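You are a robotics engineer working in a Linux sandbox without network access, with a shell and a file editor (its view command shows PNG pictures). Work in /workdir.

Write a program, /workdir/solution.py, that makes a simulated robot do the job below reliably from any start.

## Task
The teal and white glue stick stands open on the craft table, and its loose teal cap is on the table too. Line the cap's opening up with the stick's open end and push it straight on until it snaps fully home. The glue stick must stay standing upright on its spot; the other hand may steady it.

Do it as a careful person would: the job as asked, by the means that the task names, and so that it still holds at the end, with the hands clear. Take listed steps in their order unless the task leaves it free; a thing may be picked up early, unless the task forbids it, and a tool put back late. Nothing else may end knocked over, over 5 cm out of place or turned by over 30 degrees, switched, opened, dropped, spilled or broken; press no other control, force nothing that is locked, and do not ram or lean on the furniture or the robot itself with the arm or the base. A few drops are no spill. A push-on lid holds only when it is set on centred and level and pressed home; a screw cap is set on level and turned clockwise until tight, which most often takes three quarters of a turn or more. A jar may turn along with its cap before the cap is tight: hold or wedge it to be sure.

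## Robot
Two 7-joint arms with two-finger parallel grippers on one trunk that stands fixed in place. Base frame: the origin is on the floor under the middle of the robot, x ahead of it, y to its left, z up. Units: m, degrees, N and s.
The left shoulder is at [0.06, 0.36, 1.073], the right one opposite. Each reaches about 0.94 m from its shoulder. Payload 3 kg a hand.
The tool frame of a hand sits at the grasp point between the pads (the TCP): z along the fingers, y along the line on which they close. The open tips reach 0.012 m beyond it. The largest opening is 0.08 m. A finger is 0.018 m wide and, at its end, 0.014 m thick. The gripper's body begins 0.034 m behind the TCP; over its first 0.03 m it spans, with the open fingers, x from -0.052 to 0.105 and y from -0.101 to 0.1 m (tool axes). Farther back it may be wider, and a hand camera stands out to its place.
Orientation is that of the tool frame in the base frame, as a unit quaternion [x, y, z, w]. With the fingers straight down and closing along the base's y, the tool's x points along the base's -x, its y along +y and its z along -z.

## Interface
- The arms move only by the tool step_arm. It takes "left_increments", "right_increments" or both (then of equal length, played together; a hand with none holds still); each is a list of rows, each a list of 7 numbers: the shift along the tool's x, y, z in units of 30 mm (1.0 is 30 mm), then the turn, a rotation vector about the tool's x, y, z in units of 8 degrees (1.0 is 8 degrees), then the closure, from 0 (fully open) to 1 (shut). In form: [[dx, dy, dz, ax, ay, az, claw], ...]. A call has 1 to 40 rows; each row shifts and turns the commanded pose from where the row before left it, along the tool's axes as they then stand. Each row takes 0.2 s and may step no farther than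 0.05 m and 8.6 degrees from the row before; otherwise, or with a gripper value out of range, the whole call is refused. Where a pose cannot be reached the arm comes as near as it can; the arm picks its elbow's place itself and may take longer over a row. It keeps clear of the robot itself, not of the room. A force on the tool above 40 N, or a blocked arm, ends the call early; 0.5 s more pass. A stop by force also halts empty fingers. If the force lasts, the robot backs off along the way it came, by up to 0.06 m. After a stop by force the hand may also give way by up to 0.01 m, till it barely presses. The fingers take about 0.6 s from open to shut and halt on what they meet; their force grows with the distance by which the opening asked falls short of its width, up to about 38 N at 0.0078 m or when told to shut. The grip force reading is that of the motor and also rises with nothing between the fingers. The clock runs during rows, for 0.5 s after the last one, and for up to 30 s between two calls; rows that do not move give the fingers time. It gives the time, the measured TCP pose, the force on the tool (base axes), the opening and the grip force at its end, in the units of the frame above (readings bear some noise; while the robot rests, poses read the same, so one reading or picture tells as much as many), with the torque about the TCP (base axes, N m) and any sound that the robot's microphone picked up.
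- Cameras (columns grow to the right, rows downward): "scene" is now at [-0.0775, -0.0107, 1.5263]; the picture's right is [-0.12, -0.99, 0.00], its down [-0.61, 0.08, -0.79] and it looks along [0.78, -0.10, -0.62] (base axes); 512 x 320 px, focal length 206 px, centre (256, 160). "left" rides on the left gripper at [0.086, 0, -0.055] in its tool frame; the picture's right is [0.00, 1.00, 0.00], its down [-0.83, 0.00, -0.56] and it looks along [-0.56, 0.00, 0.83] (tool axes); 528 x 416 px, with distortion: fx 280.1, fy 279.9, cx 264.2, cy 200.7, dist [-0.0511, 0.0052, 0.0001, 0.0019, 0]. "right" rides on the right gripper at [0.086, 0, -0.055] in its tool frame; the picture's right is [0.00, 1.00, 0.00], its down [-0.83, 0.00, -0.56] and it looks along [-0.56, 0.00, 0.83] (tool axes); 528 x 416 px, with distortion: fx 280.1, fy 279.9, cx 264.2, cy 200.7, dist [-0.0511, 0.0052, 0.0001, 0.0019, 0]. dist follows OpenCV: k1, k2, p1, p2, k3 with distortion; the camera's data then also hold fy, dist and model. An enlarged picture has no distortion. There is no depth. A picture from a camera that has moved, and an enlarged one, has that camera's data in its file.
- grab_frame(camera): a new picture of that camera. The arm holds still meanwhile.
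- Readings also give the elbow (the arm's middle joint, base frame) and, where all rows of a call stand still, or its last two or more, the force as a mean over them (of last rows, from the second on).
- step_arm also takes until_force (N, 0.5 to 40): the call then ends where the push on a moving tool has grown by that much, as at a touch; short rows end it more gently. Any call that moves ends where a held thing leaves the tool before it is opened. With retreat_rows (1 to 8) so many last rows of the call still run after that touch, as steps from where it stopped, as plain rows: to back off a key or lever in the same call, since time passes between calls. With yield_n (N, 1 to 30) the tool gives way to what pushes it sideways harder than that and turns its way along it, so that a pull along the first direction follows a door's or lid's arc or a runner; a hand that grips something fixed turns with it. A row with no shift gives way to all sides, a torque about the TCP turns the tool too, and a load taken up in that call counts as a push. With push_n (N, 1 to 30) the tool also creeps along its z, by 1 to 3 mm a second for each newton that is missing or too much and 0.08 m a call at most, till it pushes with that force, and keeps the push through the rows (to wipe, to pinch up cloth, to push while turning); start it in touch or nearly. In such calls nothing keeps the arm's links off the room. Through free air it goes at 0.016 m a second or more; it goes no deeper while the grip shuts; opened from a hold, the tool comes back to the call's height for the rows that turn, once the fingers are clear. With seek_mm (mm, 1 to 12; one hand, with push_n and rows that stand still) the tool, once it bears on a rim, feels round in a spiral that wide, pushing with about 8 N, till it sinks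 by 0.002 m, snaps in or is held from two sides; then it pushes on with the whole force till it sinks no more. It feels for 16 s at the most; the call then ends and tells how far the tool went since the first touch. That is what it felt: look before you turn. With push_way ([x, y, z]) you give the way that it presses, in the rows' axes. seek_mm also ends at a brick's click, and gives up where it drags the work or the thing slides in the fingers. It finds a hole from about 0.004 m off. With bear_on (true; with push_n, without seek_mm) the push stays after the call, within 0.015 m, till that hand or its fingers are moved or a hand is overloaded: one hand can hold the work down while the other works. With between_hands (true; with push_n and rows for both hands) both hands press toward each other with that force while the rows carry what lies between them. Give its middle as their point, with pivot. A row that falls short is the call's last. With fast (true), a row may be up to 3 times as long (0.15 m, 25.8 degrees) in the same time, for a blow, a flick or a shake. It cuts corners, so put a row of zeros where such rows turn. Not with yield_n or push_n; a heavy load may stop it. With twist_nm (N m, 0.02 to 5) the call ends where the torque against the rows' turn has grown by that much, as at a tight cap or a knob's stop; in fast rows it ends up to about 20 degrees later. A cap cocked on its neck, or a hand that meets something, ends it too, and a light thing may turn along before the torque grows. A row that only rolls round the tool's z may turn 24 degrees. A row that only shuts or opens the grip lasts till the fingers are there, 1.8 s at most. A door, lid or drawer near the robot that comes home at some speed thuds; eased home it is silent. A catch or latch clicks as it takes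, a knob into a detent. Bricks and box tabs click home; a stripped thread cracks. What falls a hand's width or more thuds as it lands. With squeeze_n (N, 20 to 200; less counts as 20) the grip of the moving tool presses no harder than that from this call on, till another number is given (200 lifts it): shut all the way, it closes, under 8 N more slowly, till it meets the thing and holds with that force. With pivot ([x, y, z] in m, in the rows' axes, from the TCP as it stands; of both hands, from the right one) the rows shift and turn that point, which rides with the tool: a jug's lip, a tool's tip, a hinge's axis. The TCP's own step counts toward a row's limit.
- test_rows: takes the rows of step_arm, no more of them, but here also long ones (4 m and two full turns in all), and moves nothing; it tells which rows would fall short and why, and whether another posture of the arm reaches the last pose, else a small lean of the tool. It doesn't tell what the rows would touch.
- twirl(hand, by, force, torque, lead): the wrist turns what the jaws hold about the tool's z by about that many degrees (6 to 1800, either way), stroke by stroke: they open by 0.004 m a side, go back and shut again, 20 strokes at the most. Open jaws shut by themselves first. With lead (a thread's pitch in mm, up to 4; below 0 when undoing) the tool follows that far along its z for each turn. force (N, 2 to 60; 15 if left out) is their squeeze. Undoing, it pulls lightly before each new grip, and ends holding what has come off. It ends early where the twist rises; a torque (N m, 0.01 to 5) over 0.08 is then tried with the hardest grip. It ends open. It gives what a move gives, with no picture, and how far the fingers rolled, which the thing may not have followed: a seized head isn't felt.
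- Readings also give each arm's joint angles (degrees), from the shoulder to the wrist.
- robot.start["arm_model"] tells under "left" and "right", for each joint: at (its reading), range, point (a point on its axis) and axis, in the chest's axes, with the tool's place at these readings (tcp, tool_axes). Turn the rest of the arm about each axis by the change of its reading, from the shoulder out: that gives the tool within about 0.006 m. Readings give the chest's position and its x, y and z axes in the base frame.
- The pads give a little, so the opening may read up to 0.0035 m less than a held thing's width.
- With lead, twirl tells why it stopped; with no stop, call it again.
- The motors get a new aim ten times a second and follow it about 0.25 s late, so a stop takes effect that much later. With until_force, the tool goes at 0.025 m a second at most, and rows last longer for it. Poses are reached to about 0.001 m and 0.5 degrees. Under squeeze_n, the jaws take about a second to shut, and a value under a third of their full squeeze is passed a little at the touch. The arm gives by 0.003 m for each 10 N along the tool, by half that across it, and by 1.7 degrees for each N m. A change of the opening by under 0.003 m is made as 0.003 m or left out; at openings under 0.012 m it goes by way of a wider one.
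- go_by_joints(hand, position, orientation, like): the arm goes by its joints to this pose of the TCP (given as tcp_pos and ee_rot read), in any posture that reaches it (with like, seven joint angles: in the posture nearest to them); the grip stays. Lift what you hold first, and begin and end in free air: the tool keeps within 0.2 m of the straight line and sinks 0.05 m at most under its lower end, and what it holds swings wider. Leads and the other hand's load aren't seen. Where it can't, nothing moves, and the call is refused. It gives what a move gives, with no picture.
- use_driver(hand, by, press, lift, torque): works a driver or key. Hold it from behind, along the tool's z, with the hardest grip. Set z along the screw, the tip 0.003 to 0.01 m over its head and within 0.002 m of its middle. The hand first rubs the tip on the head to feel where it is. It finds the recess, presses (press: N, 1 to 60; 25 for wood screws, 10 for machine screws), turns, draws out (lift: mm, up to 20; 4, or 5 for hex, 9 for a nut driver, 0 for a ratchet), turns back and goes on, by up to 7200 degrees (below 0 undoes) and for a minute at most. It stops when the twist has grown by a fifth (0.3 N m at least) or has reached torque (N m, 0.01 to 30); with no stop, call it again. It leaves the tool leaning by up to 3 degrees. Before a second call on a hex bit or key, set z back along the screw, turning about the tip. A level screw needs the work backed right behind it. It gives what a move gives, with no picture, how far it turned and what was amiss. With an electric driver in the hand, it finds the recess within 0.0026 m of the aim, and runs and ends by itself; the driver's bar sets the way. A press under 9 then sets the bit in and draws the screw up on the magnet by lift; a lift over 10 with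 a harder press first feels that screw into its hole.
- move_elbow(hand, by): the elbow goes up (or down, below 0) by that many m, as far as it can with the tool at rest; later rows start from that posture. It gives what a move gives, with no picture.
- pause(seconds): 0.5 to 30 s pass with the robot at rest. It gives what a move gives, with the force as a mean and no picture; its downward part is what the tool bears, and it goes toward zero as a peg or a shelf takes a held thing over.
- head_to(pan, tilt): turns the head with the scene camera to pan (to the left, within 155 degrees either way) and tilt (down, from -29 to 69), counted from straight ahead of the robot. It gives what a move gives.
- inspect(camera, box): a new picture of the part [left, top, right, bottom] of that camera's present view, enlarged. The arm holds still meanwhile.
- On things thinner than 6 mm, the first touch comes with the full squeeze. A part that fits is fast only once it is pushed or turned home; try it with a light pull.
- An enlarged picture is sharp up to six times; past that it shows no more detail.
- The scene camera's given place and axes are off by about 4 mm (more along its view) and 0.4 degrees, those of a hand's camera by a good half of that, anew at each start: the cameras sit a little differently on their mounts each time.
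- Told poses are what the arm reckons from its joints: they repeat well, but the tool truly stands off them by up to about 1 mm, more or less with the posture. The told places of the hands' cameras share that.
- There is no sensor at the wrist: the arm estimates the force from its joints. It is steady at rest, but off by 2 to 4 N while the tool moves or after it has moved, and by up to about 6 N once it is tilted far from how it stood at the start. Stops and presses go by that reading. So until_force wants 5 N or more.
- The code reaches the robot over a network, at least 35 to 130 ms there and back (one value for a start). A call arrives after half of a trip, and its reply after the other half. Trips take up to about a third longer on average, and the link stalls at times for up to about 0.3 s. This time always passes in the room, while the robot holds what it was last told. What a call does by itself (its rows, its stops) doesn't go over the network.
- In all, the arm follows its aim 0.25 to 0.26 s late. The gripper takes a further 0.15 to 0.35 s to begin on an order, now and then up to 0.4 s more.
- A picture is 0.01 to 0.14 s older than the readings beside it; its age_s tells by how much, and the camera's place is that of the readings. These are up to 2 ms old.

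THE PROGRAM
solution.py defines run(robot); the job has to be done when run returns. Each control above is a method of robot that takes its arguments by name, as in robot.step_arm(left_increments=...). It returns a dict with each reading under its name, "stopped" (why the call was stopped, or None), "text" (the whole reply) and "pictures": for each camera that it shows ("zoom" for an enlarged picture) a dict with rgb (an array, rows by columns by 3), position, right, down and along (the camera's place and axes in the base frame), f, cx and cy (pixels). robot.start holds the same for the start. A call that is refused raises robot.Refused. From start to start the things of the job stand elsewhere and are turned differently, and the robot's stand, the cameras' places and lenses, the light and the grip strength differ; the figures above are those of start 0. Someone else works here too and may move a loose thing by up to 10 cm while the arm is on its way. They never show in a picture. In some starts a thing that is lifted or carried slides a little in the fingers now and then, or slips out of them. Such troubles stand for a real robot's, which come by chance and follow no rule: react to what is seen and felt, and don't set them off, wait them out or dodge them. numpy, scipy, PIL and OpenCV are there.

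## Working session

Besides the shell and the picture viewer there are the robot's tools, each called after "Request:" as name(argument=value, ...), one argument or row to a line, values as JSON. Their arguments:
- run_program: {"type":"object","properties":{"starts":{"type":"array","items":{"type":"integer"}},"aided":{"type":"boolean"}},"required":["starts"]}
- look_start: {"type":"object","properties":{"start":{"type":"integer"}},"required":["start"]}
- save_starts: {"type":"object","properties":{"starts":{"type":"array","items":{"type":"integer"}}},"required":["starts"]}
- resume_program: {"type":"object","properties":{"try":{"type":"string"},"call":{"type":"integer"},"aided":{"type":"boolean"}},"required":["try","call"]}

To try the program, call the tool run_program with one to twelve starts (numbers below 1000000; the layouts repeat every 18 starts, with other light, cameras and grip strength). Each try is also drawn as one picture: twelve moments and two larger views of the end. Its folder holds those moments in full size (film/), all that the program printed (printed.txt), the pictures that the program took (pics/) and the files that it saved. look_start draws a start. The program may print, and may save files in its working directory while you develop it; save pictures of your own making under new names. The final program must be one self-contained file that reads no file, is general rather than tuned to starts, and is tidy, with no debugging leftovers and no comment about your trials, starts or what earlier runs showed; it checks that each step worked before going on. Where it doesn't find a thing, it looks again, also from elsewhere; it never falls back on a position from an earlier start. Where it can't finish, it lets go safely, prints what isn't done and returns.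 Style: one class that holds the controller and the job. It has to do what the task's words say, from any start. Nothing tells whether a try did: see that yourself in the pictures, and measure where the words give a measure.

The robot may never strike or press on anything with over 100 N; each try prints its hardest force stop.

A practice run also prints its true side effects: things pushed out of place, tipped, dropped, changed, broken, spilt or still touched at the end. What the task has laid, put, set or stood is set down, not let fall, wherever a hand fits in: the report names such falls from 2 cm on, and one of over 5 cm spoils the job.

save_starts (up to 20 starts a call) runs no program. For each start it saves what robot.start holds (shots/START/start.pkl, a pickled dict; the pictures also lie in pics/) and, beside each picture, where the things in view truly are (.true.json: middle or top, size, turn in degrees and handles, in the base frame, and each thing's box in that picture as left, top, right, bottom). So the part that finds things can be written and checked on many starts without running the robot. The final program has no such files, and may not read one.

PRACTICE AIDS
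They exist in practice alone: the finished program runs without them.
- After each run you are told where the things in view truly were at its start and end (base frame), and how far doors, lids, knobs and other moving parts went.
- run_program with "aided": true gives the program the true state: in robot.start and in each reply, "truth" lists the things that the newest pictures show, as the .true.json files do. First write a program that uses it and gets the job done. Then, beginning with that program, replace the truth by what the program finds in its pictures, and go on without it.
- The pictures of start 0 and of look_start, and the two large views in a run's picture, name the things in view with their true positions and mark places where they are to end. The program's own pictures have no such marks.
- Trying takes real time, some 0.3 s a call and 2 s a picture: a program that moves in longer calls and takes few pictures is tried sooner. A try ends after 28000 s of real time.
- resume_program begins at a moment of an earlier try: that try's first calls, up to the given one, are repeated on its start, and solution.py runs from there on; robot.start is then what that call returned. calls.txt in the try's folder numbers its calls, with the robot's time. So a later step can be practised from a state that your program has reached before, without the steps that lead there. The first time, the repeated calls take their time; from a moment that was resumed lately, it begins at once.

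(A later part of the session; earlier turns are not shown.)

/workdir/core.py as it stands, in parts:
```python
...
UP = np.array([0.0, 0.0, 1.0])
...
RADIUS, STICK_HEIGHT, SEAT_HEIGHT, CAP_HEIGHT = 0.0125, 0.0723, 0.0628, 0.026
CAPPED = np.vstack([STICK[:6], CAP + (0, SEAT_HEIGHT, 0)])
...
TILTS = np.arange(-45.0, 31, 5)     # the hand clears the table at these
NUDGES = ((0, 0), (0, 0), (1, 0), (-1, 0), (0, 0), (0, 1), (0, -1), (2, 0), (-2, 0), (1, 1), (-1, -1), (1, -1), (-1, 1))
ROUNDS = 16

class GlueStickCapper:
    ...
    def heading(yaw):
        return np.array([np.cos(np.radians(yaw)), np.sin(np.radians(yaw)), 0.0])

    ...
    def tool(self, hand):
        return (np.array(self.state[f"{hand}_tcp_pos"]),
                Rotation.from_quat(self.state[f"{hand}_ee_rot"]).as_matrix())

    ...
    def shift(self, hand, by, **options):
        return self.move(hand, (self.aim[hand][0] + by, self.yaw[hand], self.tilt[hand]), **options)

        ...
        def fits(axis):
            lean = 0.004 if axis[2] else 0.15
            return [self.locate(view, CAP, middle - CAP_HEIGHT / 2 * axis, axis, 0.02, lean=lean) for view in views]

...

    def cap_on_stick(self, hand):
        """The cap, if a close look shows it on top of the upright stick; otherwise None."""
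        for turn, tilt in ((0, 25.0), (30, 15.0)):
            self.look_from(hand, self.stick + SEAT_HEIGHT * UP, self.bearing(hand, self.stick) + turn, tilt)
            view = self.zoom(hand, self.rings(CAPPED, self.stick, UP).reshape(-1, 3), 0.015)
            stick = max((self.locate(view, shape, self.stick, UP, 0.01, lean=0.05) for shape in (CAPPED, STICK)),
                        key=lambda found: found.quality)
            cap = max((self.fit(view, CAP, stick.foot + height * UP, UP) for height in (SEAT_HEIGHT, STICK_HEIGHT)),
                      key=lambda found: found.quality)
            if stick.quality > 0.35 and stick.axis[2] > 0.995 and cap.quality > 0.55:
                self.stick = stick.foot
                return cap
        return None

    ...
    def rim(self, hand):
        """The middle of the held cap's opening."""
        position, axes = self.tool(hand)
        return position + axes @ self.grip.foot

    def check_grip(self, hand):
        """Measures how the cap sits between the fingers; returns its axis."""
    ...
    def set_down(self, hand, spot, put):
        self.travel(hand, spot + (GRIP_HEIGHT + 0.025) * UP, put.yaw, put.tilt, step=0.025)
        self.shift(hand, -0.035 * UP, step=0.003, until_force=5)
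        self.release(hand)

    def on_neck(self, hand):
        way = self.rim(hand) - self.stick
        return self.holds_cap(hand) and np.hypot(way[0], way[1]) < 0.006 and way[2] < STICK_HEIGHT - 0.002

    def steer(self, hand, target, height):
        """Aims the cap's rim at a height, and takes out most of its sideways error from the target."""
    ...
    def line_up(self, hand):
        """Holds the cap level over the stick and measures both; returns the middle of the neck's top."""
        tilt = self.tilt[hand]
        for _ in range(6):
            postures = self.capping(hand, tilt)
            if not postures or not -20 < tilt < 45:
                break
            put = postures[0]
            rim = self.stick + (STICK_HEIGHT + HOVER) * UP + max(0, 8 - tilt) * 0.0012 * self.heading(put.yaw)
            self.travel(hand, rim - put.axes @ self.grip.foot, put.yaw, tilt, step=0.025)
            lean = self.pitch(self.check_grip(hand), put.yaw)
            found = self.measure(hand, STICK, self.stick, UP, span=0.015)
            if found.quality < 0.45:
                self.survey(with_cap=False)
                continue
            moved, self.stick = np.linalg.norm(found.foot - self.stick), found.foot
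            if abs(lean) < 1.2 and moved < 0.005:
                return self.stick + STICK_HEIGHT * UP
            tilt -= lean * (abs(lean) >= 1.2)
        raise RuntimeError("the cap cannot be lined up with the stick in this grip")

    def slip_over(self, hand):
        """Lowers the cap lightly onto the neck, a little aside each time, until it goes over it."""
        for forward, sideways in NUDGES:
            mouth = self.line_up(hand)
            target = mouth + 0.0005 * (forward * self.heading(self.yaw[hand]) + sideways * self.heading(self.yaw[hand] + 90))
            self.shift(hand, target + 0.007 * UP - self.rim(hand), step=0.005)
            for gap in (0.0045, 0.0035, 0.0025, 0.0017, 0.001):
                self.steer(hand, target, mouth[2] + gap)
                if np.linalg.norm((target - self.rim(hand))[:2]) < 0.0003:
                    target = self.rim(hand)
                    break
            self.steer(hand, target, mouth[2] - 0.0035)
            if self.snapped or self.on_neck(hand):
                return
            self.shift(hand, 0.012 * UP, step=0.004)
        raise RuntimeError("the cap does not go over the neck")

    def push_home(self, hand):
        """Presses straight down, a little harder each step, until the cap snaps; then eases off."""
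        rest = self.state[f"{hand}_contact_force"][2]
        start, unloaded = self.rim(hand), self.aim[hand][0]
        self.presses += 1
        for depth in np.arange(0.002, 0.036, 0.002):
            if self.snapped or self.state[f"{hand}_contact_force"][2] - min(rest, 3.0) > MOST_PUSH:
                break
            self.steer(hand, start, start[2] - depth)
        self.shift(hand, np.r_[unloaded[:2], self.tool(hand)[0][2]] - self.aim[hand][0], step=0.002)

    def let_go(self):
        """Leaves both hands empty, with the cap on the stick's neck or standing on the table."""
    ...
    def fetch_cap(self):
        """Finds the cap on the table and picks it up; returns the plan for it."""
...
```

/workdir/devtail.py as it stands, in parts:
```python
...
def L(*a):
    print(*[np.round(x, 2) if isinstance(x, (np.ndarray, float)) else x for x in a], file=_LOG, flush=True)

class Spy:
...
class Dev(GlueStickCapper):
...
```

```bash
cd /workdir; grep -E "PECK|PUSH|CAPPED|SETBACK" runs/009*/log.txt | sed 's/runs.009_start//; s/.log.txt//' | cut -c1-150
```

```text
18:PECK right tilt 10 before 0.20 0.10 after 0.95 -0.20 depth -0.05 MISS
18:PECK right tilt 10 before 0.08 0.11 after 0.27 0.03 depth 3.01 IN
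18:PUSH snapped True depth 9.51 drift [-0.64 -0.41] F [0.5, 0.2, 1.4]
18:CAPPED [-0.6  -0.56 63.02] 0.94
20:PECK right tilt 10 before -0.05 0.22 after 0.70 -0.06 depth -0.13 MISS
20:PECK right tilt 10 before 0.07 0.23 after 0.54 0.11 depth 0.17 MISS
20:PECK right tilt 10 before 0.17 -0.32 after 0.77 -0.30 depth 0.10 MISS
20:PECK right tilt 10 before -0.59 -0.07 after 0.25 -0.38 depth 0.54 MISS
20:PECK right tilt 10 before 0.17 -0.06 after 0.95 -0.04 depth 0.19 MISS
20:PECK right tilt 10 before -0.14 0.25 after 0.28 0.28 depth 2.66 IN
20:PUSH snapped True depth 9.36 drift [-0.14  0.39] F [0.3, -1.1, -0.6]
20:CAPPED [-0.67 -0.3  62.74] 0.8
22:PECK right tilt 30 before 0.83 -0.68 after -0.26 -0.16 depth 4.10 IN
22:PUSH snapped True depth 9.61 drift [-0.36 -0.05] F [1.0, 2.9, 2.1]
22:CAPPED [-0.67 -0.57 62.96] 0.85
23:PECK right tilt 0 before 0.26 -0.02 after -0.01 0.01 depth 3.89 IN
23:PUSH snapped True depth 9.39 drift [-0.11 -0.02] F [-0.7, -1.6, -1.4]
23:CAPPED [-0.64 -0.34 62.92] 0.95
27:PECK right tilt 25 before -0.35 0.50 after 0.65 0.28 depth -0.20 MISS
27:PECK right tilt 25 before -0.15 0.13 after 0.35 0.14 depth 2.85 IN
27:PUSH snapped True depth 9.35 drift [-0.03  0.19] F [0.2, 0.9, 0.7]
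27:CAPPED [-0.66 -0.42 63.  ] 0.94
28:PECK right tilt 30 before -0.19 -0.59 after 0.40 -0.07 depth 0.08 MISS
28:PECK right tilt 30 before -0.13 -0.21 after 0.44 -0.07 depth -0.14 MISS
28:PECK right tilt 30 before 0.52 -0.24 after 1.03 -0.35 depth 0.14 MISS
28:PECK right tilt 30 before -0.73 0.44 after 0.07 0.29 depth 0.31 MISS
28:PECK right tilt 30 before -0.09 -0.19 after 0.73 0.02 depth 0.18 MISS
28:PECK right tilt 30 before 0.03 1.24 after 0.48 0.26 depth 0.44 MISS
28:PECK right tilt 30 before 0.31 -0.73 after 0.33 -0.05 depth -0.03 MISS
28:PECK right tilt 30 before 1.14 0.11 after 1.05 0.07 depth 0.65 MISS
28:PECK right tilt 30 before -1.52 0.04 after -0.38 0.23 depth -0.10 MISS
28:PECK right tilt 30 before 0.23 0.08 after 0.97 0.85 depth 0.38 MISS
28:PECK right tilt 30 before -0.24 -0.47 after 0.05 -0.70 depth 0.06 MISS
28:PECK right tilt 30 before 0.32 -0.29 after 0.77 -0.39 depth 0.31 MISS
28:PECK right tilt 30 before -0.78 1.42 after -0.60 0.50 depth 0.34 MISS
28:SETBACK RuntimeError('the cap does not go over the neck')
28:PECK left tilt 10 before -0.17 0.20 after -0.04 0.13 depth 2.99 IN
28:PUSH snapped True depth 9.49 drift [ 0.1 -0.4] F [-0.1, -0.3, 0.8]
28:CAPPED [-1.02  0.29 63.06] 0.9
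29:PECK right tilt 10 before 0.70 0.51 after 0.46 0.19 depth -0.09 MISS
29:PECK right tilt 10 before -0.28 0.01 after 0.80 0.24 depth 0.01 MISS
29:PECK right tilt 10 before 0.93 -0.03 after 1.19 -0.05 depth 0.05 MISS
29:PECK right tilt 10 before -0.38 0.24 after -0.43 0.16 depth 3.29 IN
29:PUSH snapped True depth 9.59 drift [-0.35  0.13] F [0.1, -2.8, 1.0]
29:CAPPED [-1.07 -0.42 63.03] 0.94
30:PECK right tilt 10 before -0.80 -0.07 after 0.62 0.20 depth 3.05 IN
30:PUSH snapped True depth 9.56 drift [-0.41  0.04] F [0.4, -1.3, -0.4]
30:CAPPED [-0.45 -0.51 62.94] 0.94
31:PECK left tilt 30 before 0.00 -0.02 after 0.20 0.09 depth 0.07 MISS
31:PECK left tilt 30 before -0.06 0.00 after -0.13 -0.30 depth 3.08 IN
31:PUSH snapped True depth 9.78 drift [0.04 0.32] F [-0.6, 0.3, 1.1]
31:CAPPED [-1.18 -0.45 63.06] 0.92
32:PECK right tilt 10 before 0.13 0.08 after 0.56 -0.05 depth 4.60 IN
32:PUSH snapped True depth 9.6 drift [-0.07 -0.68] F [0.8, 1.5, 2.0]
32:CAPPED [-0.59 -0.4  62.9 ] 0.88
33:PECK right tilt 15 before 0.14 -0.52 after 0.78 -0.26 depth 0.19 MISS
33:PECK right tilt 15 before -0.02 0.19 after 0.11 -0.06 depth 3.09 IN
33:PUSH snapped True depth 9.69 drift [0.49 0.13] F [-1.0, 0.1, 3.0]
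33:CAPPED [ 0.18  0.09 62.76] 0.91
35:PECK left tilt 10 before 0.61 -0.19 after 0.63 0.27 depth 0.96 MISS
35:PECK left tilt 10 before 0.19 0.23 after 0.16 0.42 depth 3.46 IN
35:PUSH snapped True depth 9.76 drift [ 0.6 -1.1] F [0.7, 0.6, 2.2]
35:CAPPED [-0.63 -0.24 62.89] 0.72
```

```bash
cd /workdir && cut -c1-150 runs/009_start28/log.txt | sed -n '1,75p'
```

```text
SURVEY [810.21 104.4  760.  ] [ 777.66 -149.65  760.  ]
PLAN right 2.34 take 16 30.0 
  #6 t=2.2 left [ 479.8  395.5 1040.4] F [2.1, 0.7, -0.5] open 80.0 0.1  
  #7 t=5.0 right [ 715.7 -168.6  874.5] F [0.7, 0.5, -0.1] open 80.0 0.0  
    #8 fit cap [ 777.42 -148.89  759.5 ] axis [-4.00e-02  6.00e-02  5.73e+01] q 0.97 score 0.96
  #9 t=7.3 right [ 764.5 -143.7  875.1] F [-1.2, -0.3, 0.3] open 80.0 0.1  
    #10 fit cap [ 778.3  -147.52  760.61] axis [1.00e-02 7.00e-02 5.73e+01] q 0.97 score 0.95
  #11 t=10.5 right [ 769.9 -161.6  875.3] F [0.4, 1.2, 0.0] open 80.0 0.1  
    #12 fit cap [ 777.04 -151.3   760.86] axis [-1.00e-01  2.00e-02  5.73e+01] q 0.86 score 0.82
    #12 fit cap [ 777.42 -148.89  759.5 ] axis [-4.00e-02  6.00e-02  5.73e+01] q 0.97 score 0.96
    #12 fit cap [ 778.3  -147.52  760.61] axis [1.00e-02 7.00e-02 5.73e+01] q 0.97 score 0.95
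    #12 fit cap [ 777.04 -151.3   760.86] axis [-1.00e-01  2.00e-02  5.73e+01] q 0.86 score 0.82
STUDY mount [-1.79  2.41  1.26] [ 780.   -150.1   761.39] [-0.  0.  1.]
PLAN right 2.32 take 16 30.0 
  #13 t=13.5 right [ 780.  -150.7  811.7] F [-0.8, 0.6, 1.1] open 42.0 0.1  
    #14 fit cap [ 779.59 -149.94  761.7 ] axis [-0.    0.09 57.3 ] q 0.98 score 0.92
  #15 t=15.8 right [ 779.6 -149.2  781.4] F [-0.6, 0.6, -0.8] open 42.0 0.0 {'until_force': 8} 
  #16 t=17.8 right [ 779.6 -149.2  781.3] F [-0.5, 0.6, -0.6] open 25.3 27.3 {'squeeze_n': 30} 
  #17 t=21.5 right [809.5 104.9 878.3] F [-2.4, -0.9, -1.9] open 25.3 27.5  
    #18 fit cap [809.79 105.24 859.05] axis [-0.13  0.3  57.3 ] q 0.75 score 0.78
    #19 fit stick [812.73 103.84 761.53] axis [-1.10e-01  5.00e-02  5.73e+01] q 0.87 score 0.89
  #20 t=23.3 right [813.  104.2 860. ] F [-1.6, 0.7, -1.1] open 25.3 28.0  
  #21 t=24.5 right [812.7 103.  858.2] F [-1.0, 0.6, -0.9] open 25.3 27.7  
      steer err [ 0.25 -0.5 ] rim z 838.95 aim 838.33
  #22 t=25.4 right [812.4 103.1 857. ] F [-1.9, 1.0, -0.2] open 25.3 27.2  
      steer err [-0.05 -0.4 ] rim z 837.75 aim 837.33
  #23 t=26.4 right [812.4 103.8 856.1] F [-1.3, -0.6, -0.2] open 25.3 27.6  
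      steer err [-0.05  0.3 ] rim z 836.85 aim 836.33
  #24 t=27.3 right [812.3 103.8 854.9] F [-1.3, -0.3, -0.1] open 25.3 27.5  
      steer err [-0.15  0.3 ] rim z 835.65 aim 835.53
  #25 t=28.3 right [812.6 102.9 853.8] F [-1.4, 0.3, 0.0] open 25.3 27.7  
      steer err [ 0.15 -0.6 ] rim z 834.55 aim 834.83
  #26 t=29.6 right [812.8 103.6 853. ] F [-1.7, 0.4, 4.3] open 25.3 27.7  
      steer err [0.38 0.15] rim z 833.75 aim 830.33
PECK right tilt 30 before -0.19 -0.59 after 0.40 -0.07 depth 0.08 MISS
  #27 t=31.2 right [812.2 103.2 861.7] F [0.7, -0.1, -2.6] open 25.3 27.6  
  #28 t=32.1 right [812.3 103.3 878.6] F [-1.1, 0.5, -1.7] open 25.3 27.8  
    #29 fit cap [812.28 103.78 859.19] axis [ 0.21  0.33 57.3 ] q 0.76 score 0.78
    #30 fit stick [812.72 103.81 761.45] axis [-9.00e-02  3.00e-02  5.73e+01] q 0.86 score 0.9
  #31 t=34.0 right [813.  103.4 860. ] F [-0.6, 1.6, 0.6] open 25.3 26.9  
  #32 t=34.9 right [813.  103.4 857.7] F [-1.0, 1.6, 0.5] open 25.3 27.3  
      steer err [0.3  0.05] rim z 838.29 aim 838.25
  #33 t=35.9 right [813.  103.5 856.7] F [0.1, 1.7, 0.1] open 25.3 27.5  
      steer err [0.3  0.15] rim z 837.29 aim 837.25
  #34 t=36.8 right [812.1 103.1 855.9] F [0.9, 1.5, 0.3] open 25.3 27.6  
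      steer err [-0.6  -0.25] rim z 836.49 aim 836.25
  #35 t=37.8 right [812.7 103.1 855.7] F [1.0, 0.8, -0.6] open 25.3 27.1  
      steer err [ 0.   -0.25] rim z 836.29 aim 835.45
  #36 t=39.1 right [813.1 103.4 853.3] F [-0.2, 0.7, 4.0] open 25.3 27.9  
      steer err [0.41 0.42] rim z 833.89 aim 830.25
PECK right tilt 30 before -0.13 -0.21 after 0.44 -0.07 depth -0.14 MISS
  #37 t=40.6 right [812.4 103.1 861.9] F [0.3, -0.2, -3.2] open 25.3 27.7  
  #38 t=41.6 right [812.6 103.1 878.6] F [-0.3, 0.6, -0.8] open 25.3 27.8  
    #39 fit cap [812.56 103.44 859.07] axis [ 0.17  0.28 57.3 ] q 0.76 score 0.79
    #40 fit stick [812.73 103.85 761.52] axis [-1.00e-01  3.00e-02  5.73e+01] q 0.85 score 0.9
  #41 t=43.5 right [813.3 103.5 859.9] F [-0.1, -0.8, -0.8] open 25.3 27.3  
  #42 t=44.7 right [813.3 103.6 857.6] F [-0.2, -0.2, -0.8] open 25.3 27.2  
      steer err [ 0.14 -0.2 ] rim z 838.07 aim 838.32
  #43 t=46.2 right [813.8 103.7 853.2] F [-1.6, -1.3, 3.4] open 25.3 27.6  
      steer err [0.49 0.18] rim z 833.67 aim 830.32
PECK right tilt 30 before 0.52 -0.24 after 1.03 -0.35 depth 0.14 MISS
  #44 t=47.8 right [812.7 103.6 861.8] F [-1.3, 0.4, -3.6] open 25.3 27.5  
  #45 t=48.7 right [812.8 103.5 878.6] F [-1.2, 1.4, -3.3] open 25.3 27.8  
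    #46 fit cap [812.75 103.93 859.17] axis [ 0.18  0.28 57.3 ] q 0.75 score 0.78
    #47 fit stick [812.75 103.82 761.48] axis [-1.10e-01  5.00e-02  5.73e+01] q 0.85 score 0.9
  #48 t=50.6 right [811.8 102.8 860.4] F [-0.4, 1.0, 0.0] open 25.3 27.3  
  #49 t=51.8 right [812.1 102.7 858.4] F [-0.9, 1.0, 0.2] open 25.3 27.5  
      steer err [-0.24 -0.41] rim z 838.97 aim 838.28
  #50 t=52.7 right [812.9 103.1 857.2] F [-0.2, 1.8, 0.1] open 25.3 27.3  
      steer err [ 0.56 -0.01] rim z 837.77 aim 837.28
  #51 t=53.6 right [812.8 103.1 856.1] F [0.1, 0.9, 0.2] open 25.3 27.5  
      steer err [ 0.46 -0.01] rim z 836.67 aim 836.28
  #52 t=54.6 right [812.  103.  855.3] F [0.3, 1.2, -0.3] open 25.3 27.0  
      steer err [-0.33 -0.11] rim z 835.87 aim 835.48
  #53 t=55.6 right [811.9 103.4 854.9] F [-1.1, 0.8, -2.1] open 25.3 27.7  
```

```bash
cd /workdir && cat > dev_bias.py <<'EOF'
import pickle,glob,re,sys,numpy as np
from core import *
for d in sorted(glob.glob(f'runs/{sys.argv[1]}*')):
    F=pickle.load(open(d+'/fits.pkl','rb')); log=open(d+'/log.txt').read()
    S=[f for f in F if f[6]==10 and f[11]>0.45]
    study=[np.array(eval(re.sub(r'\s+',',',m.strip()))) for m in re.findall(r'STUDY mount \[.*?\] \[(.*?)\]',log)]
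    print(d[-7:],'table',[round(s[2],2) for s in study],'stick z',[round(f[9][2]*1000,2) for f in S][:8], 'q',[round(f[11],2) for f in S][:3])
EOF
python3 dev_bias.py 009 | sed 's/np.float64//g; s/[()]//g'
```

```text
start18 table [761.21] stick z [761.12, 761.31, 761.27, 761.4, 761.74] q [0.82, 0.83, 0.83]
start20 table [760.8] stick z [760.83, 760.77, 760.86, 761.0, 760.96, 760.89, 761.23, 761.23] q [0.81, 0.82, 0.81]
start22 table [760.65] stick z [760.72, 760.95, 761.46] q [0.82, 0.82, 0.59]
start23 table [762.03] stick z [762.12, 762.24, 762.3, 763.0] q [0.8, 0.83, 0.84]
start27 table [760.56] stick z [760.64, 760.78, 760.8, 761.11] q [0.84, 0.83, 0.82]
start28 table [761.39, 759.98] stick z [761.53, 761.45, 761.52, 761.48, 761.54, 761.47, 761.41, 761.53] q [0.87, 0.86, 0.85]
start29 table [760.99] stick z [760.58, 761.13, 761.16, 760.98, 760.92, 761.03, 761.15] q [0.84, 0.83, 0.83]
start30 table [761.38] stick z [761.38, 761.29, 761.41, 761.74] q [0.83, 0.82, 0.83]
start31 table [760.49] stick z [760.71, 760.53, 760.61, 761.15] q [0.82, 0.82, 0.82]
start32 table [762.09] stick z [762.27, 762.2, 762.53] q [0.81, 0.83, 0.64]
start33 table [761.36] stick z [761.57, 761.65, 761.85, 761.1, 762.17] q [0.76, 0.73, 0.75]
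start35 table [759.55] stick z [759.58, 759.61, 759.81, 759.5] q [0.84, 0.81, 0.79]
```

```bash
cd /workdir && cat > exp3.py <<'EOF'

def run(robot):
    g = Dev(Spy(robot)); g.pushing = True; rng = np.random.default_rng(1); out = []; views = []
    plan = g.fetch_cap(); h = plan.hand
    if plan.spot is not None:
        g.set_down(h, plan.spot, plan.put); plan = g.fetch_cap(); h = plan.hand
    om = g.measure
    def measure(*a, **k):
        f = om(*a, **k)
        if len(views) < 6: views.append((len(a[1]), f.foot, f.axis, g.tool(h), f.view))
        g.lastfit = f
        return f
    g.measure = measure
    for i in range(22):
        mouth = g.line_up(h); ax = g.lastfit.axis
        hd, sd = g.heading(g.yaw[h]), g.heading(g.yaw[h] + 90)
        rel = lambda: np.array([(g.rim(h) - mouth) @ hd, (g.rim(h) - mouth) @ sd, (g.rim(h) - mouth)[2]]) * 1000
        target = mouth + hd * rng.uniform(-0.0007, 0.0005)
        g.shift(h, target + 0.004 * UP - g.rim(h), step=0.005)
        tr = [rel()]
        for gap in (0.0025, 0.0015, 0.0006):
            g.steer(h, target, mouth[2] + gap); tr.append(rel())
        for gap in (-0.0009, -0.0032):
            g.steer(h, g.rim(h), mouth[2] + gap); tr.append(rel())
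        out.append(dict(tr=np.array(tr), target=(target - mouth) @ hd * 1000, tilt=g.tilt[h], lean=np.array([ax @ hd, ax @ sd]), caplean=np.array([g.tool(h)[1] @ g.grip.axis @ d for d in (hd, sd)])))
        _pickle.dump((out, views), open('pecks.pkl', 'wb'))
        g.shift(h, 0.010 * UP, step=0.004)
    g.let_go()
EOF
cat core.py devtail.py exp3.py > solution.py
```

```text
(no output)
```

Request:
run_program(
  starts=[20,28,29,31,23,33],
  aided=true,
)

```text
start 20: the program ran to its end; ended at 235 s after 242 calls; force stops 0; side effects: none; picture: runs/010_start20/film.png
truly, at the start (base frame, m): teal glue stick middle [0.633, 0.131, 0.796], turned -20.0 degrees; teal glue stick knob middle [0.633, 0.131, 0.767], turned to -0.0 degrees (shut 0.0, open 540.0); glue stick cap middle [0.78, -0.1, 0.773], turned -90.0 degrees; green paper offcut middle [0.885, 0.275, 0.761], its own corners [[0.865, 0.304, 0.761], [0.895, 0.241, 0.762], [0.905, 0.246, 0.762], [0.876, 0.309, 0.761]], 100% lying open; pink paper offcut middle [0.935, 0.285, 0.761], its own corners [[0.941, 0.313, 0.761], [0.913, 0.266, 0.761], [0.93, 0.256, 0.761], [0.957, 0.304, 0.761]], 100% lying open; middle table drawer middle [0.77, 0.0, 0.66], slid to 0.0 (shut 0.0, open 0.32)
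truly, at the end (base frame, m): teal glue stick middle [0.633, 0.131, 0.796], turned -20.0 degrees; glue stick cap middle [0.67, -0.019, 0.773], turned -81.0 degrees; teal glue stick knob middle [0.633, 0.131, 0.767], turned to -0.0 degrees (shut 0.0, open 540.0); middle table drawer middle [0.77, 0.0, 0.66], slid to 0.0 (shut 0.0, open 0.32); folded white sheet middle [0.964, -0.012, 0.762], its own corners [[1.017, 0.101, 0.76], [1.057, -0.102, 0.76], [1.056, -0.104, 0.761], [1.013, 0.102, 0.761]], 52% lying open; green paper offcut middle [0.885, 0.275, 0.761], its own corners [[0.865, 0.304, 0.761], [0.895, 0.241, 0.762], [0.905, 0.246, 0.762], [0.876, 0.309, 0.761]], 100% lying open; red mechanical pencil middle [1.004, -0.187, 0.764], turned 114.0 degrees; pink paper offcut middle [0.935, 0.285, 0.761], its own corners [[0.941, 0.313, 0.761], [0.913, 0.266, 0.761], [0.93, 0.256, 0.761], [0.957, 0.304, 0.761]], 100% lying open; pencil button middle [1.07, -0.16, 0.766], slid to -0.0 (shut 0.0, open 0.002); purple paper offcut middle [0.995, 0.262, 0.761], its own corners [[0.971, 0.261, 0.761], [1.013, 0.246, 0.762], [1.019, 0.263, 0.762], [0.977, 0.278, 0.761]], 100% lying open
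truly, parts that move: teal glue stick knob turns from 0 (shut) to 540 (open) degrees: -0 at the start, -0 to -0 on the way, -0 at the end; middle table drawer slides from 0 (shut) to 320 (open) mm: 0 at the start, 0 to 0 on the way, 0 at the end; right table drawer slides from 0 (shut) to 320 (open) mm: 0 at the start, 0 to 0 on the way, 0 at the end; left table drawer slides from 0 (shut) to 320 (open) mm: -0 at the start, -0 to -0 on the way, -0 at the end; pencil button slides from 0 (shut) to 2 (open) mm: -0 at the start, -0 to -0 on the way, -0 at the end

start 28: the program ran to its end; ended at 237 s after 241 calls; force stops 0; side effects: none; picture: runs/010_start28/film.png
truly, at the start (base frame, m): teal glue stick middle [0.813, 0.104, 0.796], turned -175.0 degrees; lamp head middle [0.934, 0.307, 1.208], turned to 0.0 degrees (shut 0.0, open 45.0); teal glue stick knob middle [0.813, 0.104, 0.767], turned to -0.0 degrees (shut 0.0, open 540.0); green paper offcut middle [0.885, 0.225, 0.761], its own corners [[0.865, 0.254, 0.761], [0.895, 0.191, 0.762], [0.906, 0.196, 0.762], [0.876, 0.259, 0.761]], 100% lying open; glue stick cap middle [0.78, -0.15, 0.773], turned -90.0 degrees
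truly, at the end (base frame, m): teal glue stick middle [0.813, 0.104, 0.796], turned -175.0 degrees; glue stick cap middle [0.651, 0.0, 0.773], turned -75.0 degrees; teal glue stick knob middle [0.813, 0.104, 0.767], turned to -0.0 degrees (shut 0.0, open 540.0); middle table drawer middle [0.77, -0.05, 0.66], slid to 0.0 (shut 0.0, open 0.32); folded white sheet middle [0.964, -0.062, 0.762], its own corners [[1.017, 0.051, 0.76], [1.057, -0.153, 0.76], [1.056, -0.154, 0.761], [1.013, 0.052, 0.761]], 52% lying open; green paper offcut middle [0.885, 0.225, 0.761], its own corners [[0.865, 0.254, 0.761], [0.895, 0.191, 0.762], [0.906, 0.196, 0.762], [0.876, 0.259, 0.761]], 100% lying open; pink paper offcut middle [0.935, 0.235, 0.761], its own corners [[0.941, 0.263, 0.761], [0.913, 0.216, 0.761], [0.93, 0.206, 0.761], [0.957, 0.254, 0.761]], 100% lying open; purple paper offcut middle [0.995, 0.212, 0.761], its own corners [[0.971, 0.211, 0.761], [1.013, 0.195, 0.762], [1.019, 0.212, 0.762], [0.977, 0.228, 0.761]], 100% lying open; red mechanical pencil middle [1.003, -0.237, 0.764], turned 114.0 degrees
truly, parts that move: lamp head turns from 0 (shut) to 45 (open) degrees: 0 at the start, 0 to 0 on the way, 0 at the end; teal glue stick knob turns from 0 (shut) to 540 (open) degrees: -0 at the start, -0 to -0 on the way, -0 at the end; middle table drawer slides from 0 (shut) to 320 (open) mm: 0 at the start, 0 to 0 on the way, 0 at the end; right table drawer slides from 0 (shut) to 320 (open) mm: 0 at the start, 0 to 0 on the way, 0 at the end; left table drawer slides from 0 (shut) to 320 (open) mm: -0 at the start, -0 to -0 on the way, -0 at the end

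start 29: the program ran to its end; ended at 236 s after 243 calls; force stops 0; side effects: none; picture: runs/010_start29/film.png
truly, at the start (base frame, m): teal glue stick middle [0.646, -0.046, 0.796], turned 165.0 degrees; teal glue stick knob middle [0.646, -0.046, 0.767], turned to -0.0 degrees (shut 0.0, open 540.0); glue stick cap middle [0.73, -0.1, 0.773], turned -90.0 degrees; green paper offcut middle [0.835, 0.275, 0.761], its own corners [[0.815, 0.304, 0.761], [0.845, 0.241, 0.762], [0.855, 0.246, 0.762], [0.826, 0.309, 0.761]], 100% lying open
truly, at the end (base frame, m): teal glue stick middle [0.646, -0.046, 0.796], turned 165.0 degrees; glue stick cap middle [0.611, 0.101, 0.773], turned -61.0 degrees; teal glue stick knob middle [0.646, -0.046, 0.767], turned to -0.0 degrees (shut 0.0, open 540.0); middle table drawer middle [0.72, 0.0, 0.66], slid to 0.0 (shut 0.0, open 0.32); green paper offcut middle [0.835, 0.275, 0.761], its own corners [[0.815, 0.304, 0.761], [0.845, 0.241, 0.762], [0.855, 0.246, 0.762], [0.826, 0.309, 0.761]], 100% lying open; folded white sheet middle [0.914, -0.012, 0.762], its own corners [[0.967, 0.101, 0.76], [1.007, -0.102, 0.76], [1.006, -0.104, 0.761], [0.963, 0.102, 0.761]], 52% lying open; pink paper offcut middle [0.885, 0.285, 0.761], its own corners [[0.891, 0.313, 0.761], [0.863, 0.266, 0.761], [0.88, 0.256, 0.761], [0.907, 0.304, 0.761]], 100% lying open; purple paper offcut middle [0.945, 0.262, 0.761], its own corners [[0.921, 0.261, 0.761], [0.963, 0.246, 0.762], [0.969, 0.263, 0.762], [0.927, 0.278, 0.761]], 100% lying open; pink woven strip middle [0.875, 0.415, 0.76], its own corners [[0.854, 0.495, 0.76], [0.871, 0.333, 0.76], [0.896, 0.336, 0.76], [0.879, 0.497, 0.76]], 100% lying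 open; lamp head middle [0.884, 0.357, 1.208], turned to 0.0 degrees (shut 0.0, open 45.0); artificial rose posy middle [1.056, 0.19, 0.781], turned -90.0 degrees
truly, parts that move: teal glue stick knob turns from 0 (shut) to 540 (open) degrees: -0 at the start, -0 to -0 on the way, -0 at the end; middle table drawer slides from 0 (shut) to 320 (open) mm: 0 at the start, 0 to 0 on the way, 0 at the end; right table drawer slides from 0 (shut) to 320 (open) mm: 0 at the start, 0 to 0 on the way, 0 at the end; left table drawer slides from 0 (shut) to 320 (open) mm: -0 at the start, -0 to -0 on the way, -0 at the end; lamp head turns from 0 (shut) to 45 (open) degrees: 0 at the start, 0 to 0 on the way, 0 at the end

start 31: the program ran to its end; ended at 268 s after 241 calls; force stops 0; side effects: none; picture: runs/010_start31/film.png
truly, at the start (base frame, m): teal glue stick middle [0.841, 0.292, 0.796], turned 61.0 degrees; teal glue stick knob middle [0.841, 0.292, 0.767], turned to -0.0 degrees (shut 0.0, open 540.0); glue stick cap middle [0.78, -0.1, 0.773], turned -90.0 degrees; lamp head middle [0.934, 0.357, 1.208], turned to 0.0 degrees (shut 0.0, open 45.0); green paper offcut middle [0.885, 0.275, 0.761], its own corners [[0.865, 0.304, 0.761], [0.895, 0.241, 0.762], [0.905, 0.246, 0.762], [0.876, 0.309, 0.761]], 100% lying open; pink woven strip middle [0.925, 0.415, 0.76], its own corners [[0.904, 0.495, 0.76], [0.921, 0.333, 0.76], [0.946, 0.336, 0.76], [0.929, 0.497, 0.76]], 100% lying open; left table drawer middle [0.77, 0.49, 0.66], slid to -0.0 (shut 0.0, open 0.32); pink paper offcut middle [0.935, 0.285, 0.761], its own corners [[0.941, 0.313, 0.761], [0.913, 0.266, 0.761], [0.93, 0.256, 0.761], [0.957, 0.304, 0.761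]], 100% lying open
truly, at the end (base frame, m): teal glue stick middle [0.841, 0.292, 0.796], turned 62.0 degrees; glue stick cap middle [0.65, 0.001, 0.773], turned -90.0 degrees; middle table drawer middle [0.77, 0.0, 0.66], slid to 0.0 (shut 0.0, open 0.32); folded white sheet middle [0.964, -0.012, 0.762], its own corners [[1.017, 0.101, 0.76], [1.057, -0.102, 0.76], [1.056, -0.104, 0.761], [1.013, 0.102, 0.761]], 52% lying open; teal glue stick knob middle [0.841, 0.292, 0.767], turned to -0.0 degrees (shut 0.0, open 540.0); green paper offcut middle [0.885, 0.275, 0.761], its own corners [[0.865, 0.304, 0.761], [0.895, 0.241, 0.762], [0.905, 0.246, 0.762], [0.876, 0.309, 0.761]], 100% lying open; pink paper offcut middle [0.935, 0.285, 0.761], its own corners [[0.941, 0.313, 0.761], [0.913, 0.266, 0.761], [0.93, 0.256, 0.761], [0.957, 0.304, 0.761]], 100% lying open; red mechanical pencil middle [1.004, -0.187, 0.764], turned 114.0 degrees
truly, parts that move: teal glue stick knob turns from 0 (shut) to 540 (open) degrees: -0 at the start, -0 to -0 on the way, -0 at the end; lamp head turns from 0 (shut) to 45 (open) degrees: 0 at the start, 0 to 0 on the way, 0 at the end; left table drawer slides from 0 (shut) to 320 (open) mm: -0 at the start, -0 to -0 on the way, -0 at the end; middle table drawer slides from 0 (shut) to 320 (open) mm: 0 at the start, 0 to 0 on the way, 0 at the end; pencil button slides from 0 (shut) to 2 (open) mm: -0 at the start, -0 to -0 on the way, -0 at the end; right table drawer slides from 0 (shut) to 320 (open) mm: 0 at the start, 0 to 0 on the way, 0 at the end

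start 23: the program ran to its end; ended at 238 s after 243 calls; force stops 0; side effects: none; picture: runs/010_start23/film.png
truly, at the start (base frame, m): teal glue stick middle [0.722, -0.057, 0.796], turned -135.0 degrees; teal glue stick knob middle [0.722, -0.057, 0.767], turned to -0.0 degrees (shut 0.0, open 540.0); glue stick cap middle [0.78, -0.05, 0.773], turned -90.0 degrees
truly, at the end (base frame, m): teal glue stick middle [0.722, -0.057, 0.796], turned -135.0 degrees; glue stick cap middle [0.648, 0.079, 0.773], turned -85.0 degrees; teal glue stick knob middle [0.722, -0.057, 0.767], turned to -0.0 degrees (shut 0.0, open 540.0); middle table drawer middle [0.77, 0.05, 0.66], slid to 0.0 (shut 0.0, open 0.32); folded white sheet middle [0.964, 0.038, 0.762], its own corners [[1.017, 0.151, 0.76], [1.057, -0.053, 0.76], [1.056, -0.054, 0.761], [1.013, 0.152, 0.761]], 52% lying open; green paper offcut middle [0.885, 0.325, 0.761], its own corners [[0.865, 0.354, 0.761], [0.895, 0.291, 0.762], [0.906, 0.296, 0.762], [0.876, 0.359, 0.761]], 100% lying open; pink paper offcut middle [0.935, 0.335, 0.761], its own corners [[0.941, 0.363, 0.761], [0.913, 0.316, 0.761], [0.93, 0.306, 0.761], [0.957, 0.354, 0.761]], 100% lying open; purple paper offcut middle [0.995, 0.312, 0.761], its own corners [[0.971, 0.311, 0.761], [1.013, 0.295, 0.762], [1.019, 0.312, 0.762], [0.977, 0.328, 0.761]], 100% lying open; red mechanical pencil middle [1.003, -0.137, 0.764], turned 114.0 degrees
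truly, parts that move: teal glue stick knob turns from 0 (shut) to 540 (open) degrees: -0 at the start, -0 to -0 on the way, -0 at the end; middle table drawer slides from 0 (shut) to 320 (open) mm: 0 at the start, 0 to 0 on the way, 0 at the end; right table drawer slides from 0 (shut) to 320 (open) mm: 0 at the start, 0 to 0 on the way, 0 at the end

start 33: the program ran to its end; ended at 240 s after 243 calls; force stops 0; side effects: none; picture: runs/010_start33/film.png
truly, at the start (base frame, m): teal glue stick middle [0.848, -0.102, 0.796], turned -104.0 degrees; glue stick cap middle [0.78, -0.05, 0.773], turned -90.0 degrees
truly, at the end (base frame, m): teal glue stick middle [0.848, -0.102, 0.796], turned -104.0 degrees; glue stick cap middle [0.672, -0.001, 0.773], turned -73.0 degrees; teal glue stick knob middle [0.848, -0.102, 0.767], turned to -0.0 degrees (shut 0.0, open 540.0); middle table drawer middle [0.77, 0.05, 0.66], slid to 0.0 (shut 0.0, open 0.32); folded white sheet middle [0.964, 0.038, 0.762], its own corners [[1.017, 0.151, 0.76], [1.057, -0.053, 0.76], [1.056, -0.054, 0.761], [1.013, 0.152, 0.761]], 52% lying open; red mechanical pencil middle [1.003, -0.137, 0.764], turned 114.0 degrees; green paper offcut middle [0.885, 0.325, 0.761], its own corners [[0.865, 0.354, 0.761], [0.895, 0.291, 0.762], [0.906, 0.296, 0.762], [0.876, 0.359, 0.761]], 100% lying open; pencil button middle [1.07, -0.11, 0.766], slid to -0.0 (shut 0.0, open 0.002); pink paper offcut middle [0.935, 0.335, 0.761], its own corners [[0.941, 0.363, 0.761], [0.913, 0.316, 0.761], [0.93, 0.306, 0.761], [0.957, 0.354, 0.761]], 100% lying open
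truly, parts that move: teal glue stick knob turns from 0 (shut) to 540 (open) degrees: -0 at the start, -0 to -0 on the way, -0 at the end; middle table drawer slides from 0 (shut) to 320 (open) mm: 0 at the start, 0 to 0 on the way, 0 at the end; right table drawer slides from 0 (shut) to 320 (open) mm: 0 at the start, 0 to 0 on the way, 0 at the end; orange clamp grip turns from 0 (shut) to 32 (open) degrees: -0 at the start, -0 to -0 on the way, -0 at the end; pencil button slides from 0 (shut) to 2 (open) mm: -0 at the start, -0 to -0 on the way, -0 at the end
```

```bash
cd /workdir && cat > dev_peck.py <<'EOF'
import pickle,glob,numpy as np,cv2
W=np.full((640,1500,3),255,np.uint8)
for k,d in enumerate(sorted(glob.glob('runs/010*'))):
    out,views=pickle.load(open(d+'/pecks.pkl','rb'))
    tr=np.array([o['tr'] for o in out]); IN=tr[:,-1,2]<-1.8
    ox,oy=k%3*500+250,k//3*320+160; S=170
    cv2.line(W,(ox-230,oy),(ox+230,oy),(200,200,200)); cv2.line(W,(ox,oy-140),(ox,oy+140),(200,200,200)); cv2.circle(W,(ox,oy),int(.5*S),(220,220,220))
    P=lambda p:(int(ox+p[0]*S),int(oy-p[1]*S))
    for t,i in zip(tr,IN):
        c=((0,160,0) if t[4,2]<-0.45 else (255,0,0)) if i else (0,0,255)
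        cv2.line(W,P(t[3]),P(t[4]),c); cv2.circle(W,P(t[4]),4,c,-1)
        if c==(255,0,0): cv2.line(W,P(t[4]),P(t[5]),(255,200,150))
    cv2.putText(W,f"{d[-2:]} tilt {out[0]['tilt']:.0f}",(ox-230,oy-130),0,.6,(0,0,0))
    print(d[-7:],'hit',IN.mean().round(2),'lean',np.mean([o['lean'] for o in out],0).round(4)*72,'caplean deg',(np.mean([o['caplean'] for o in out],0)*57.3).round(2),'missz',tr[~IN,4,2].mean().round(2),tr[~IN,5,2].mean().round(2),'z3',tr[:,3,2].mean().round(2))
    e=tr[:,:,0]-np.array([o['target'] for o in out])[:,None]
    print('   along err mean',e.mean(0).round(2),'sd',e.std(0).round(2),' side mean',tr[:,:,1].mean(0).round(2),'sd',tr[:,:,1].std(0).round(2),'step sd',(tr[:,4]-tr[:,3]).std(0).round(2))
cv2.imwrite('pics/a.png',W)
EOF
python3 dev_peck.py
```

```text
start20 hit 0.5 lean [-0.2664  0.1296] caplean deg [-0.04  0.26] missz 0.34 -0.14 z3 1.38
   along err mean [0.18 0.09 0.08 0.08 0.02 0.15] sd [0.43 0.33 0.21 0.5  0.42 0.41]  side mean [ 0.1  -0.03  0.13 -0.07 -0.07  0.  ] sd [0.3  0.34 0.29 0.28 0.31 0.25] step sd [0.31 0.3  0.46]
start23 hit 0.64 lean [-0.0648 -0.036 ] caplean deg [ 0.26 -0.28] missz -0.44 -0.41 z3 -0.25
   along err mean [0.23 0.1  0.1  0.   0.17 0.32] sd [0.42 0.32 0.27 0.34 0.23 0.31]  side mean [-0.06 -0.02  0.04  0.04  0.07  0.02] sd [0.32 0.3  0.28 0.28 0.32 0.24] step sd [0.29 0.23 0.51]
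start28 hit 0.5 lean [-0.1224  0.1008] caplean deg [-0.06  0.12] missz -0.19 -0.23 z3 0.29
   along err mean [ 0.04  0.04 -0.01  0.17  0.12  0.29] sd [0.41 0.36 0.25 0.32 0.34 0.45]  side mean [ 0.02 -0.08 -0.02 -0.05 -0.07  0.03] sd [0.39 0.39 0.39 0.28 0.26 0.19] step sd [0.31 0.14 0.62]
start29 hit 0.55 lean [-0.3312  0.072 ] caplean deg [-0.06  0.16] missz 0.02 -0.06 z3 1.14
   along err mean [ 0.08  0.02 -0.01  0.01  0.01  0.07] sd [0.4  0.3  0.42 0.26 0.3  0.33]  side mean [ 0.19 -0.03 -0.1   0.05  0.09  0.11] sd [0.43 0.34 0.46 0.4  0.32 0.3 ] step sd [0.25 0.31 0.45]
start31 hit 0.14 lean [-0.1584 -0.36  ] caplean deg [-0.29 -0.15] missz 0.09 0.02 z3 0.8
   along err mean [ 0.18  0.12 -0.04  0.04  0.04  0.21] sd [0.51 0.26 0.32 0.34 0.32 0.25]  side mean [-0.11 -0.1   0.22  0.07  0.08  0.01] sd [0.31 0.28 0.44 0.29 0.28 0.24] step sd [0.13 0.16 0.45]
start33 hit 0.27 lean [-0.1008  0.1224] caplean deg [-0.45  0.21] missz -0.18 -0.28 z3 0.9
   along err mean [ 0.21  0.07  0.05 -0.11 -0.11  0.21] sd [0.39 0.38 0.37 0.37 0.35 0.3 ]  side mean [-0.02 -0.15 -0.11  0.04  0.03  0.16] sd [0.33 0.27 0.29 0.28 0.28 0.15] step sd [0.29 0.22 0.43]
```

View /workdir/pics/a.png

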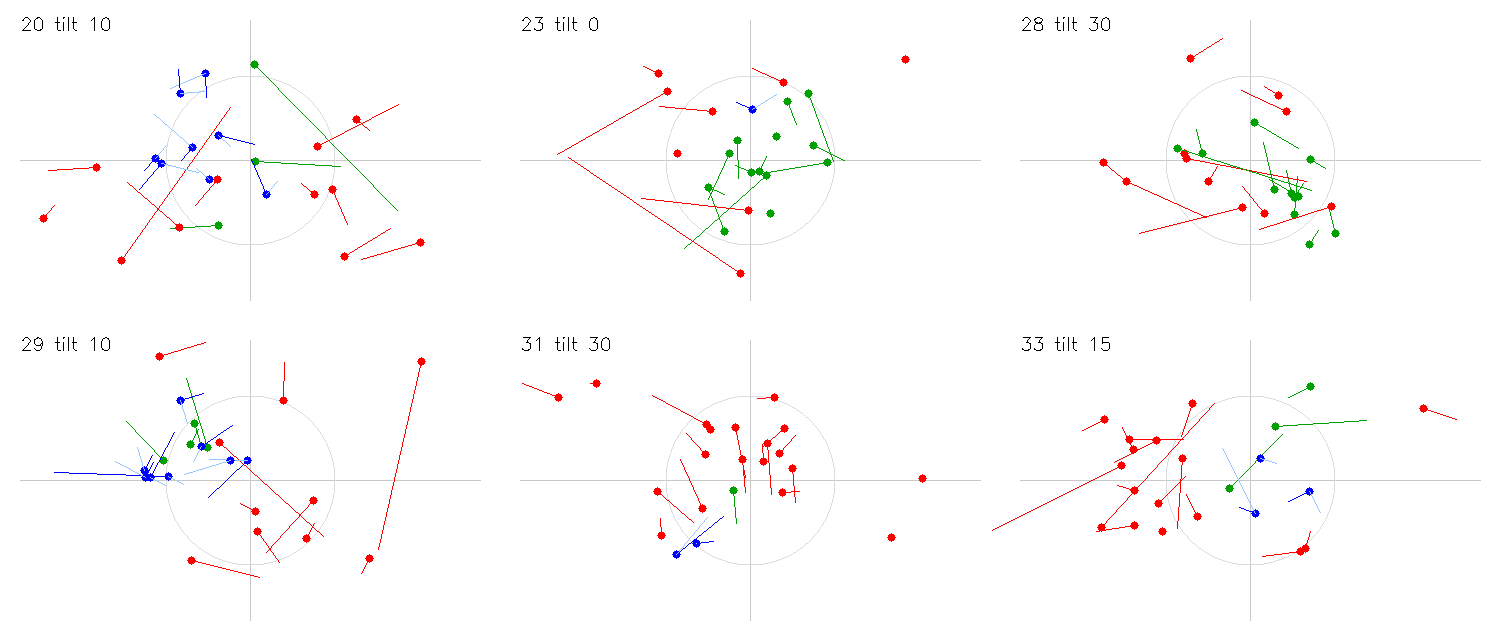

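```bash
cd /workdir && python3 - <<'EOF'
s=open('core.py').read()
a=s.index('NUDGES = '); b=s.index('ROUNDS = ')
s=s[:a]+'''# Aims for successive touches on the neck, as (ahead, sideways), with a fresh look before each group.
TOUCHES = 0.0003 * np.array([[(0, 0), (0.5, 0), (-0.5, 0)], [(0, 0), (1, 0), (-1, 0)], [(0.5, 1), (0.5, -1), (2, 0)],
                             [(-0.5, 1), (-0.5, -1), (-2, 0)], [(3, 0), (-3, 0), (0, 0)]])
'''+s[b:]
s=s.replace("                return self.stick + STICK_HEIGHT * UP\n","                return found.foot + STICK_HEIGHT * found.axis\n")
a=s.index('    def slip_over'); b=s.index('    def push_home')
s=s[:a]+'''    def touch(self, hand, target):
        """Lowers the cap lightly at a point on the neck's top; True if it goes over the neck."""
        self.shift(hand, target + 0.004 * UP - self.rim(hand), step=0.005)
        for gap in (0.0022, 0.001) + (0.0016, 0.0009) * 3:
            self.steer(hand, target, target[2] + gap)
            if np.linalg.norm((target - self.rim(hand))[:2]) < 0.00025:
                break
        for depth in (0.001, 0.0035):
            self.steer(hand, self.rim(hand), target[2] - depth)
        if self.snapped or self.on_neck(hand):
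            return True
        self.shift(hand, 0.008 * UP, step=0.004)
        return False

    def slip_over(self, hand):
        for group in TOUCHES:
            mouth = self.line_up(hand)
            ways = np.array([self.heading(self.yaw[hand]), self.heading(self.yaw[hand] + 90)])
            if any(self.touch(hand, mouth + offset @ ways) for offset in group):
                return
        raise RuntimeError("the cap does not go over the neck")

'''+s[b:]
open('core.py','w').write(s)
d=open('devtail.py').read()
d=d.replace('''    def cap_on_stick''','''    def check_grip(s, h):
        a = s.grip; r = super().check_grip(h)
        L('GRIP change', (s.grip.foot - a.foot) * 1000, (s.grip.axis - a.axis) * 57.3); return r
    def cap_on_stick''',1)
open('devtail.py','w').write(d)
EOF
cat core.py devtail.py > solution.py; cat > dev_sum.sh <<'EOF'
for d in runs/$1*; do f=$d/log.txt; echo "${d##*start}: $(grep PLAN $f | tail -1 | cut -c6-40) | pecks $(grep PECK $f | awk '{printf substr($NF,1,1)}') | $(grep -E 'PUSH' $f | cut -c6-30 | tr '\n' ' ') | $(grep CAPPED $f | cut -c8- | tr '\n' ' ') | $(grep GRIP $f | python3 -c "
import sys,re
v=[[float(x) for x in re.findall(r'-?\d+\.?\d*(?:e[-+]\d+)?',l)] for l in sys.stdin]
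print('slide %.1f %.1f'%(max(max(map(abs,x[:3])) for x in v),max(max(map(abs,x[3:])) for x in v)) if v else '')")"; grep SETBACK $f | cut -c1-220; done
EOF
```

```text
(no output)
```

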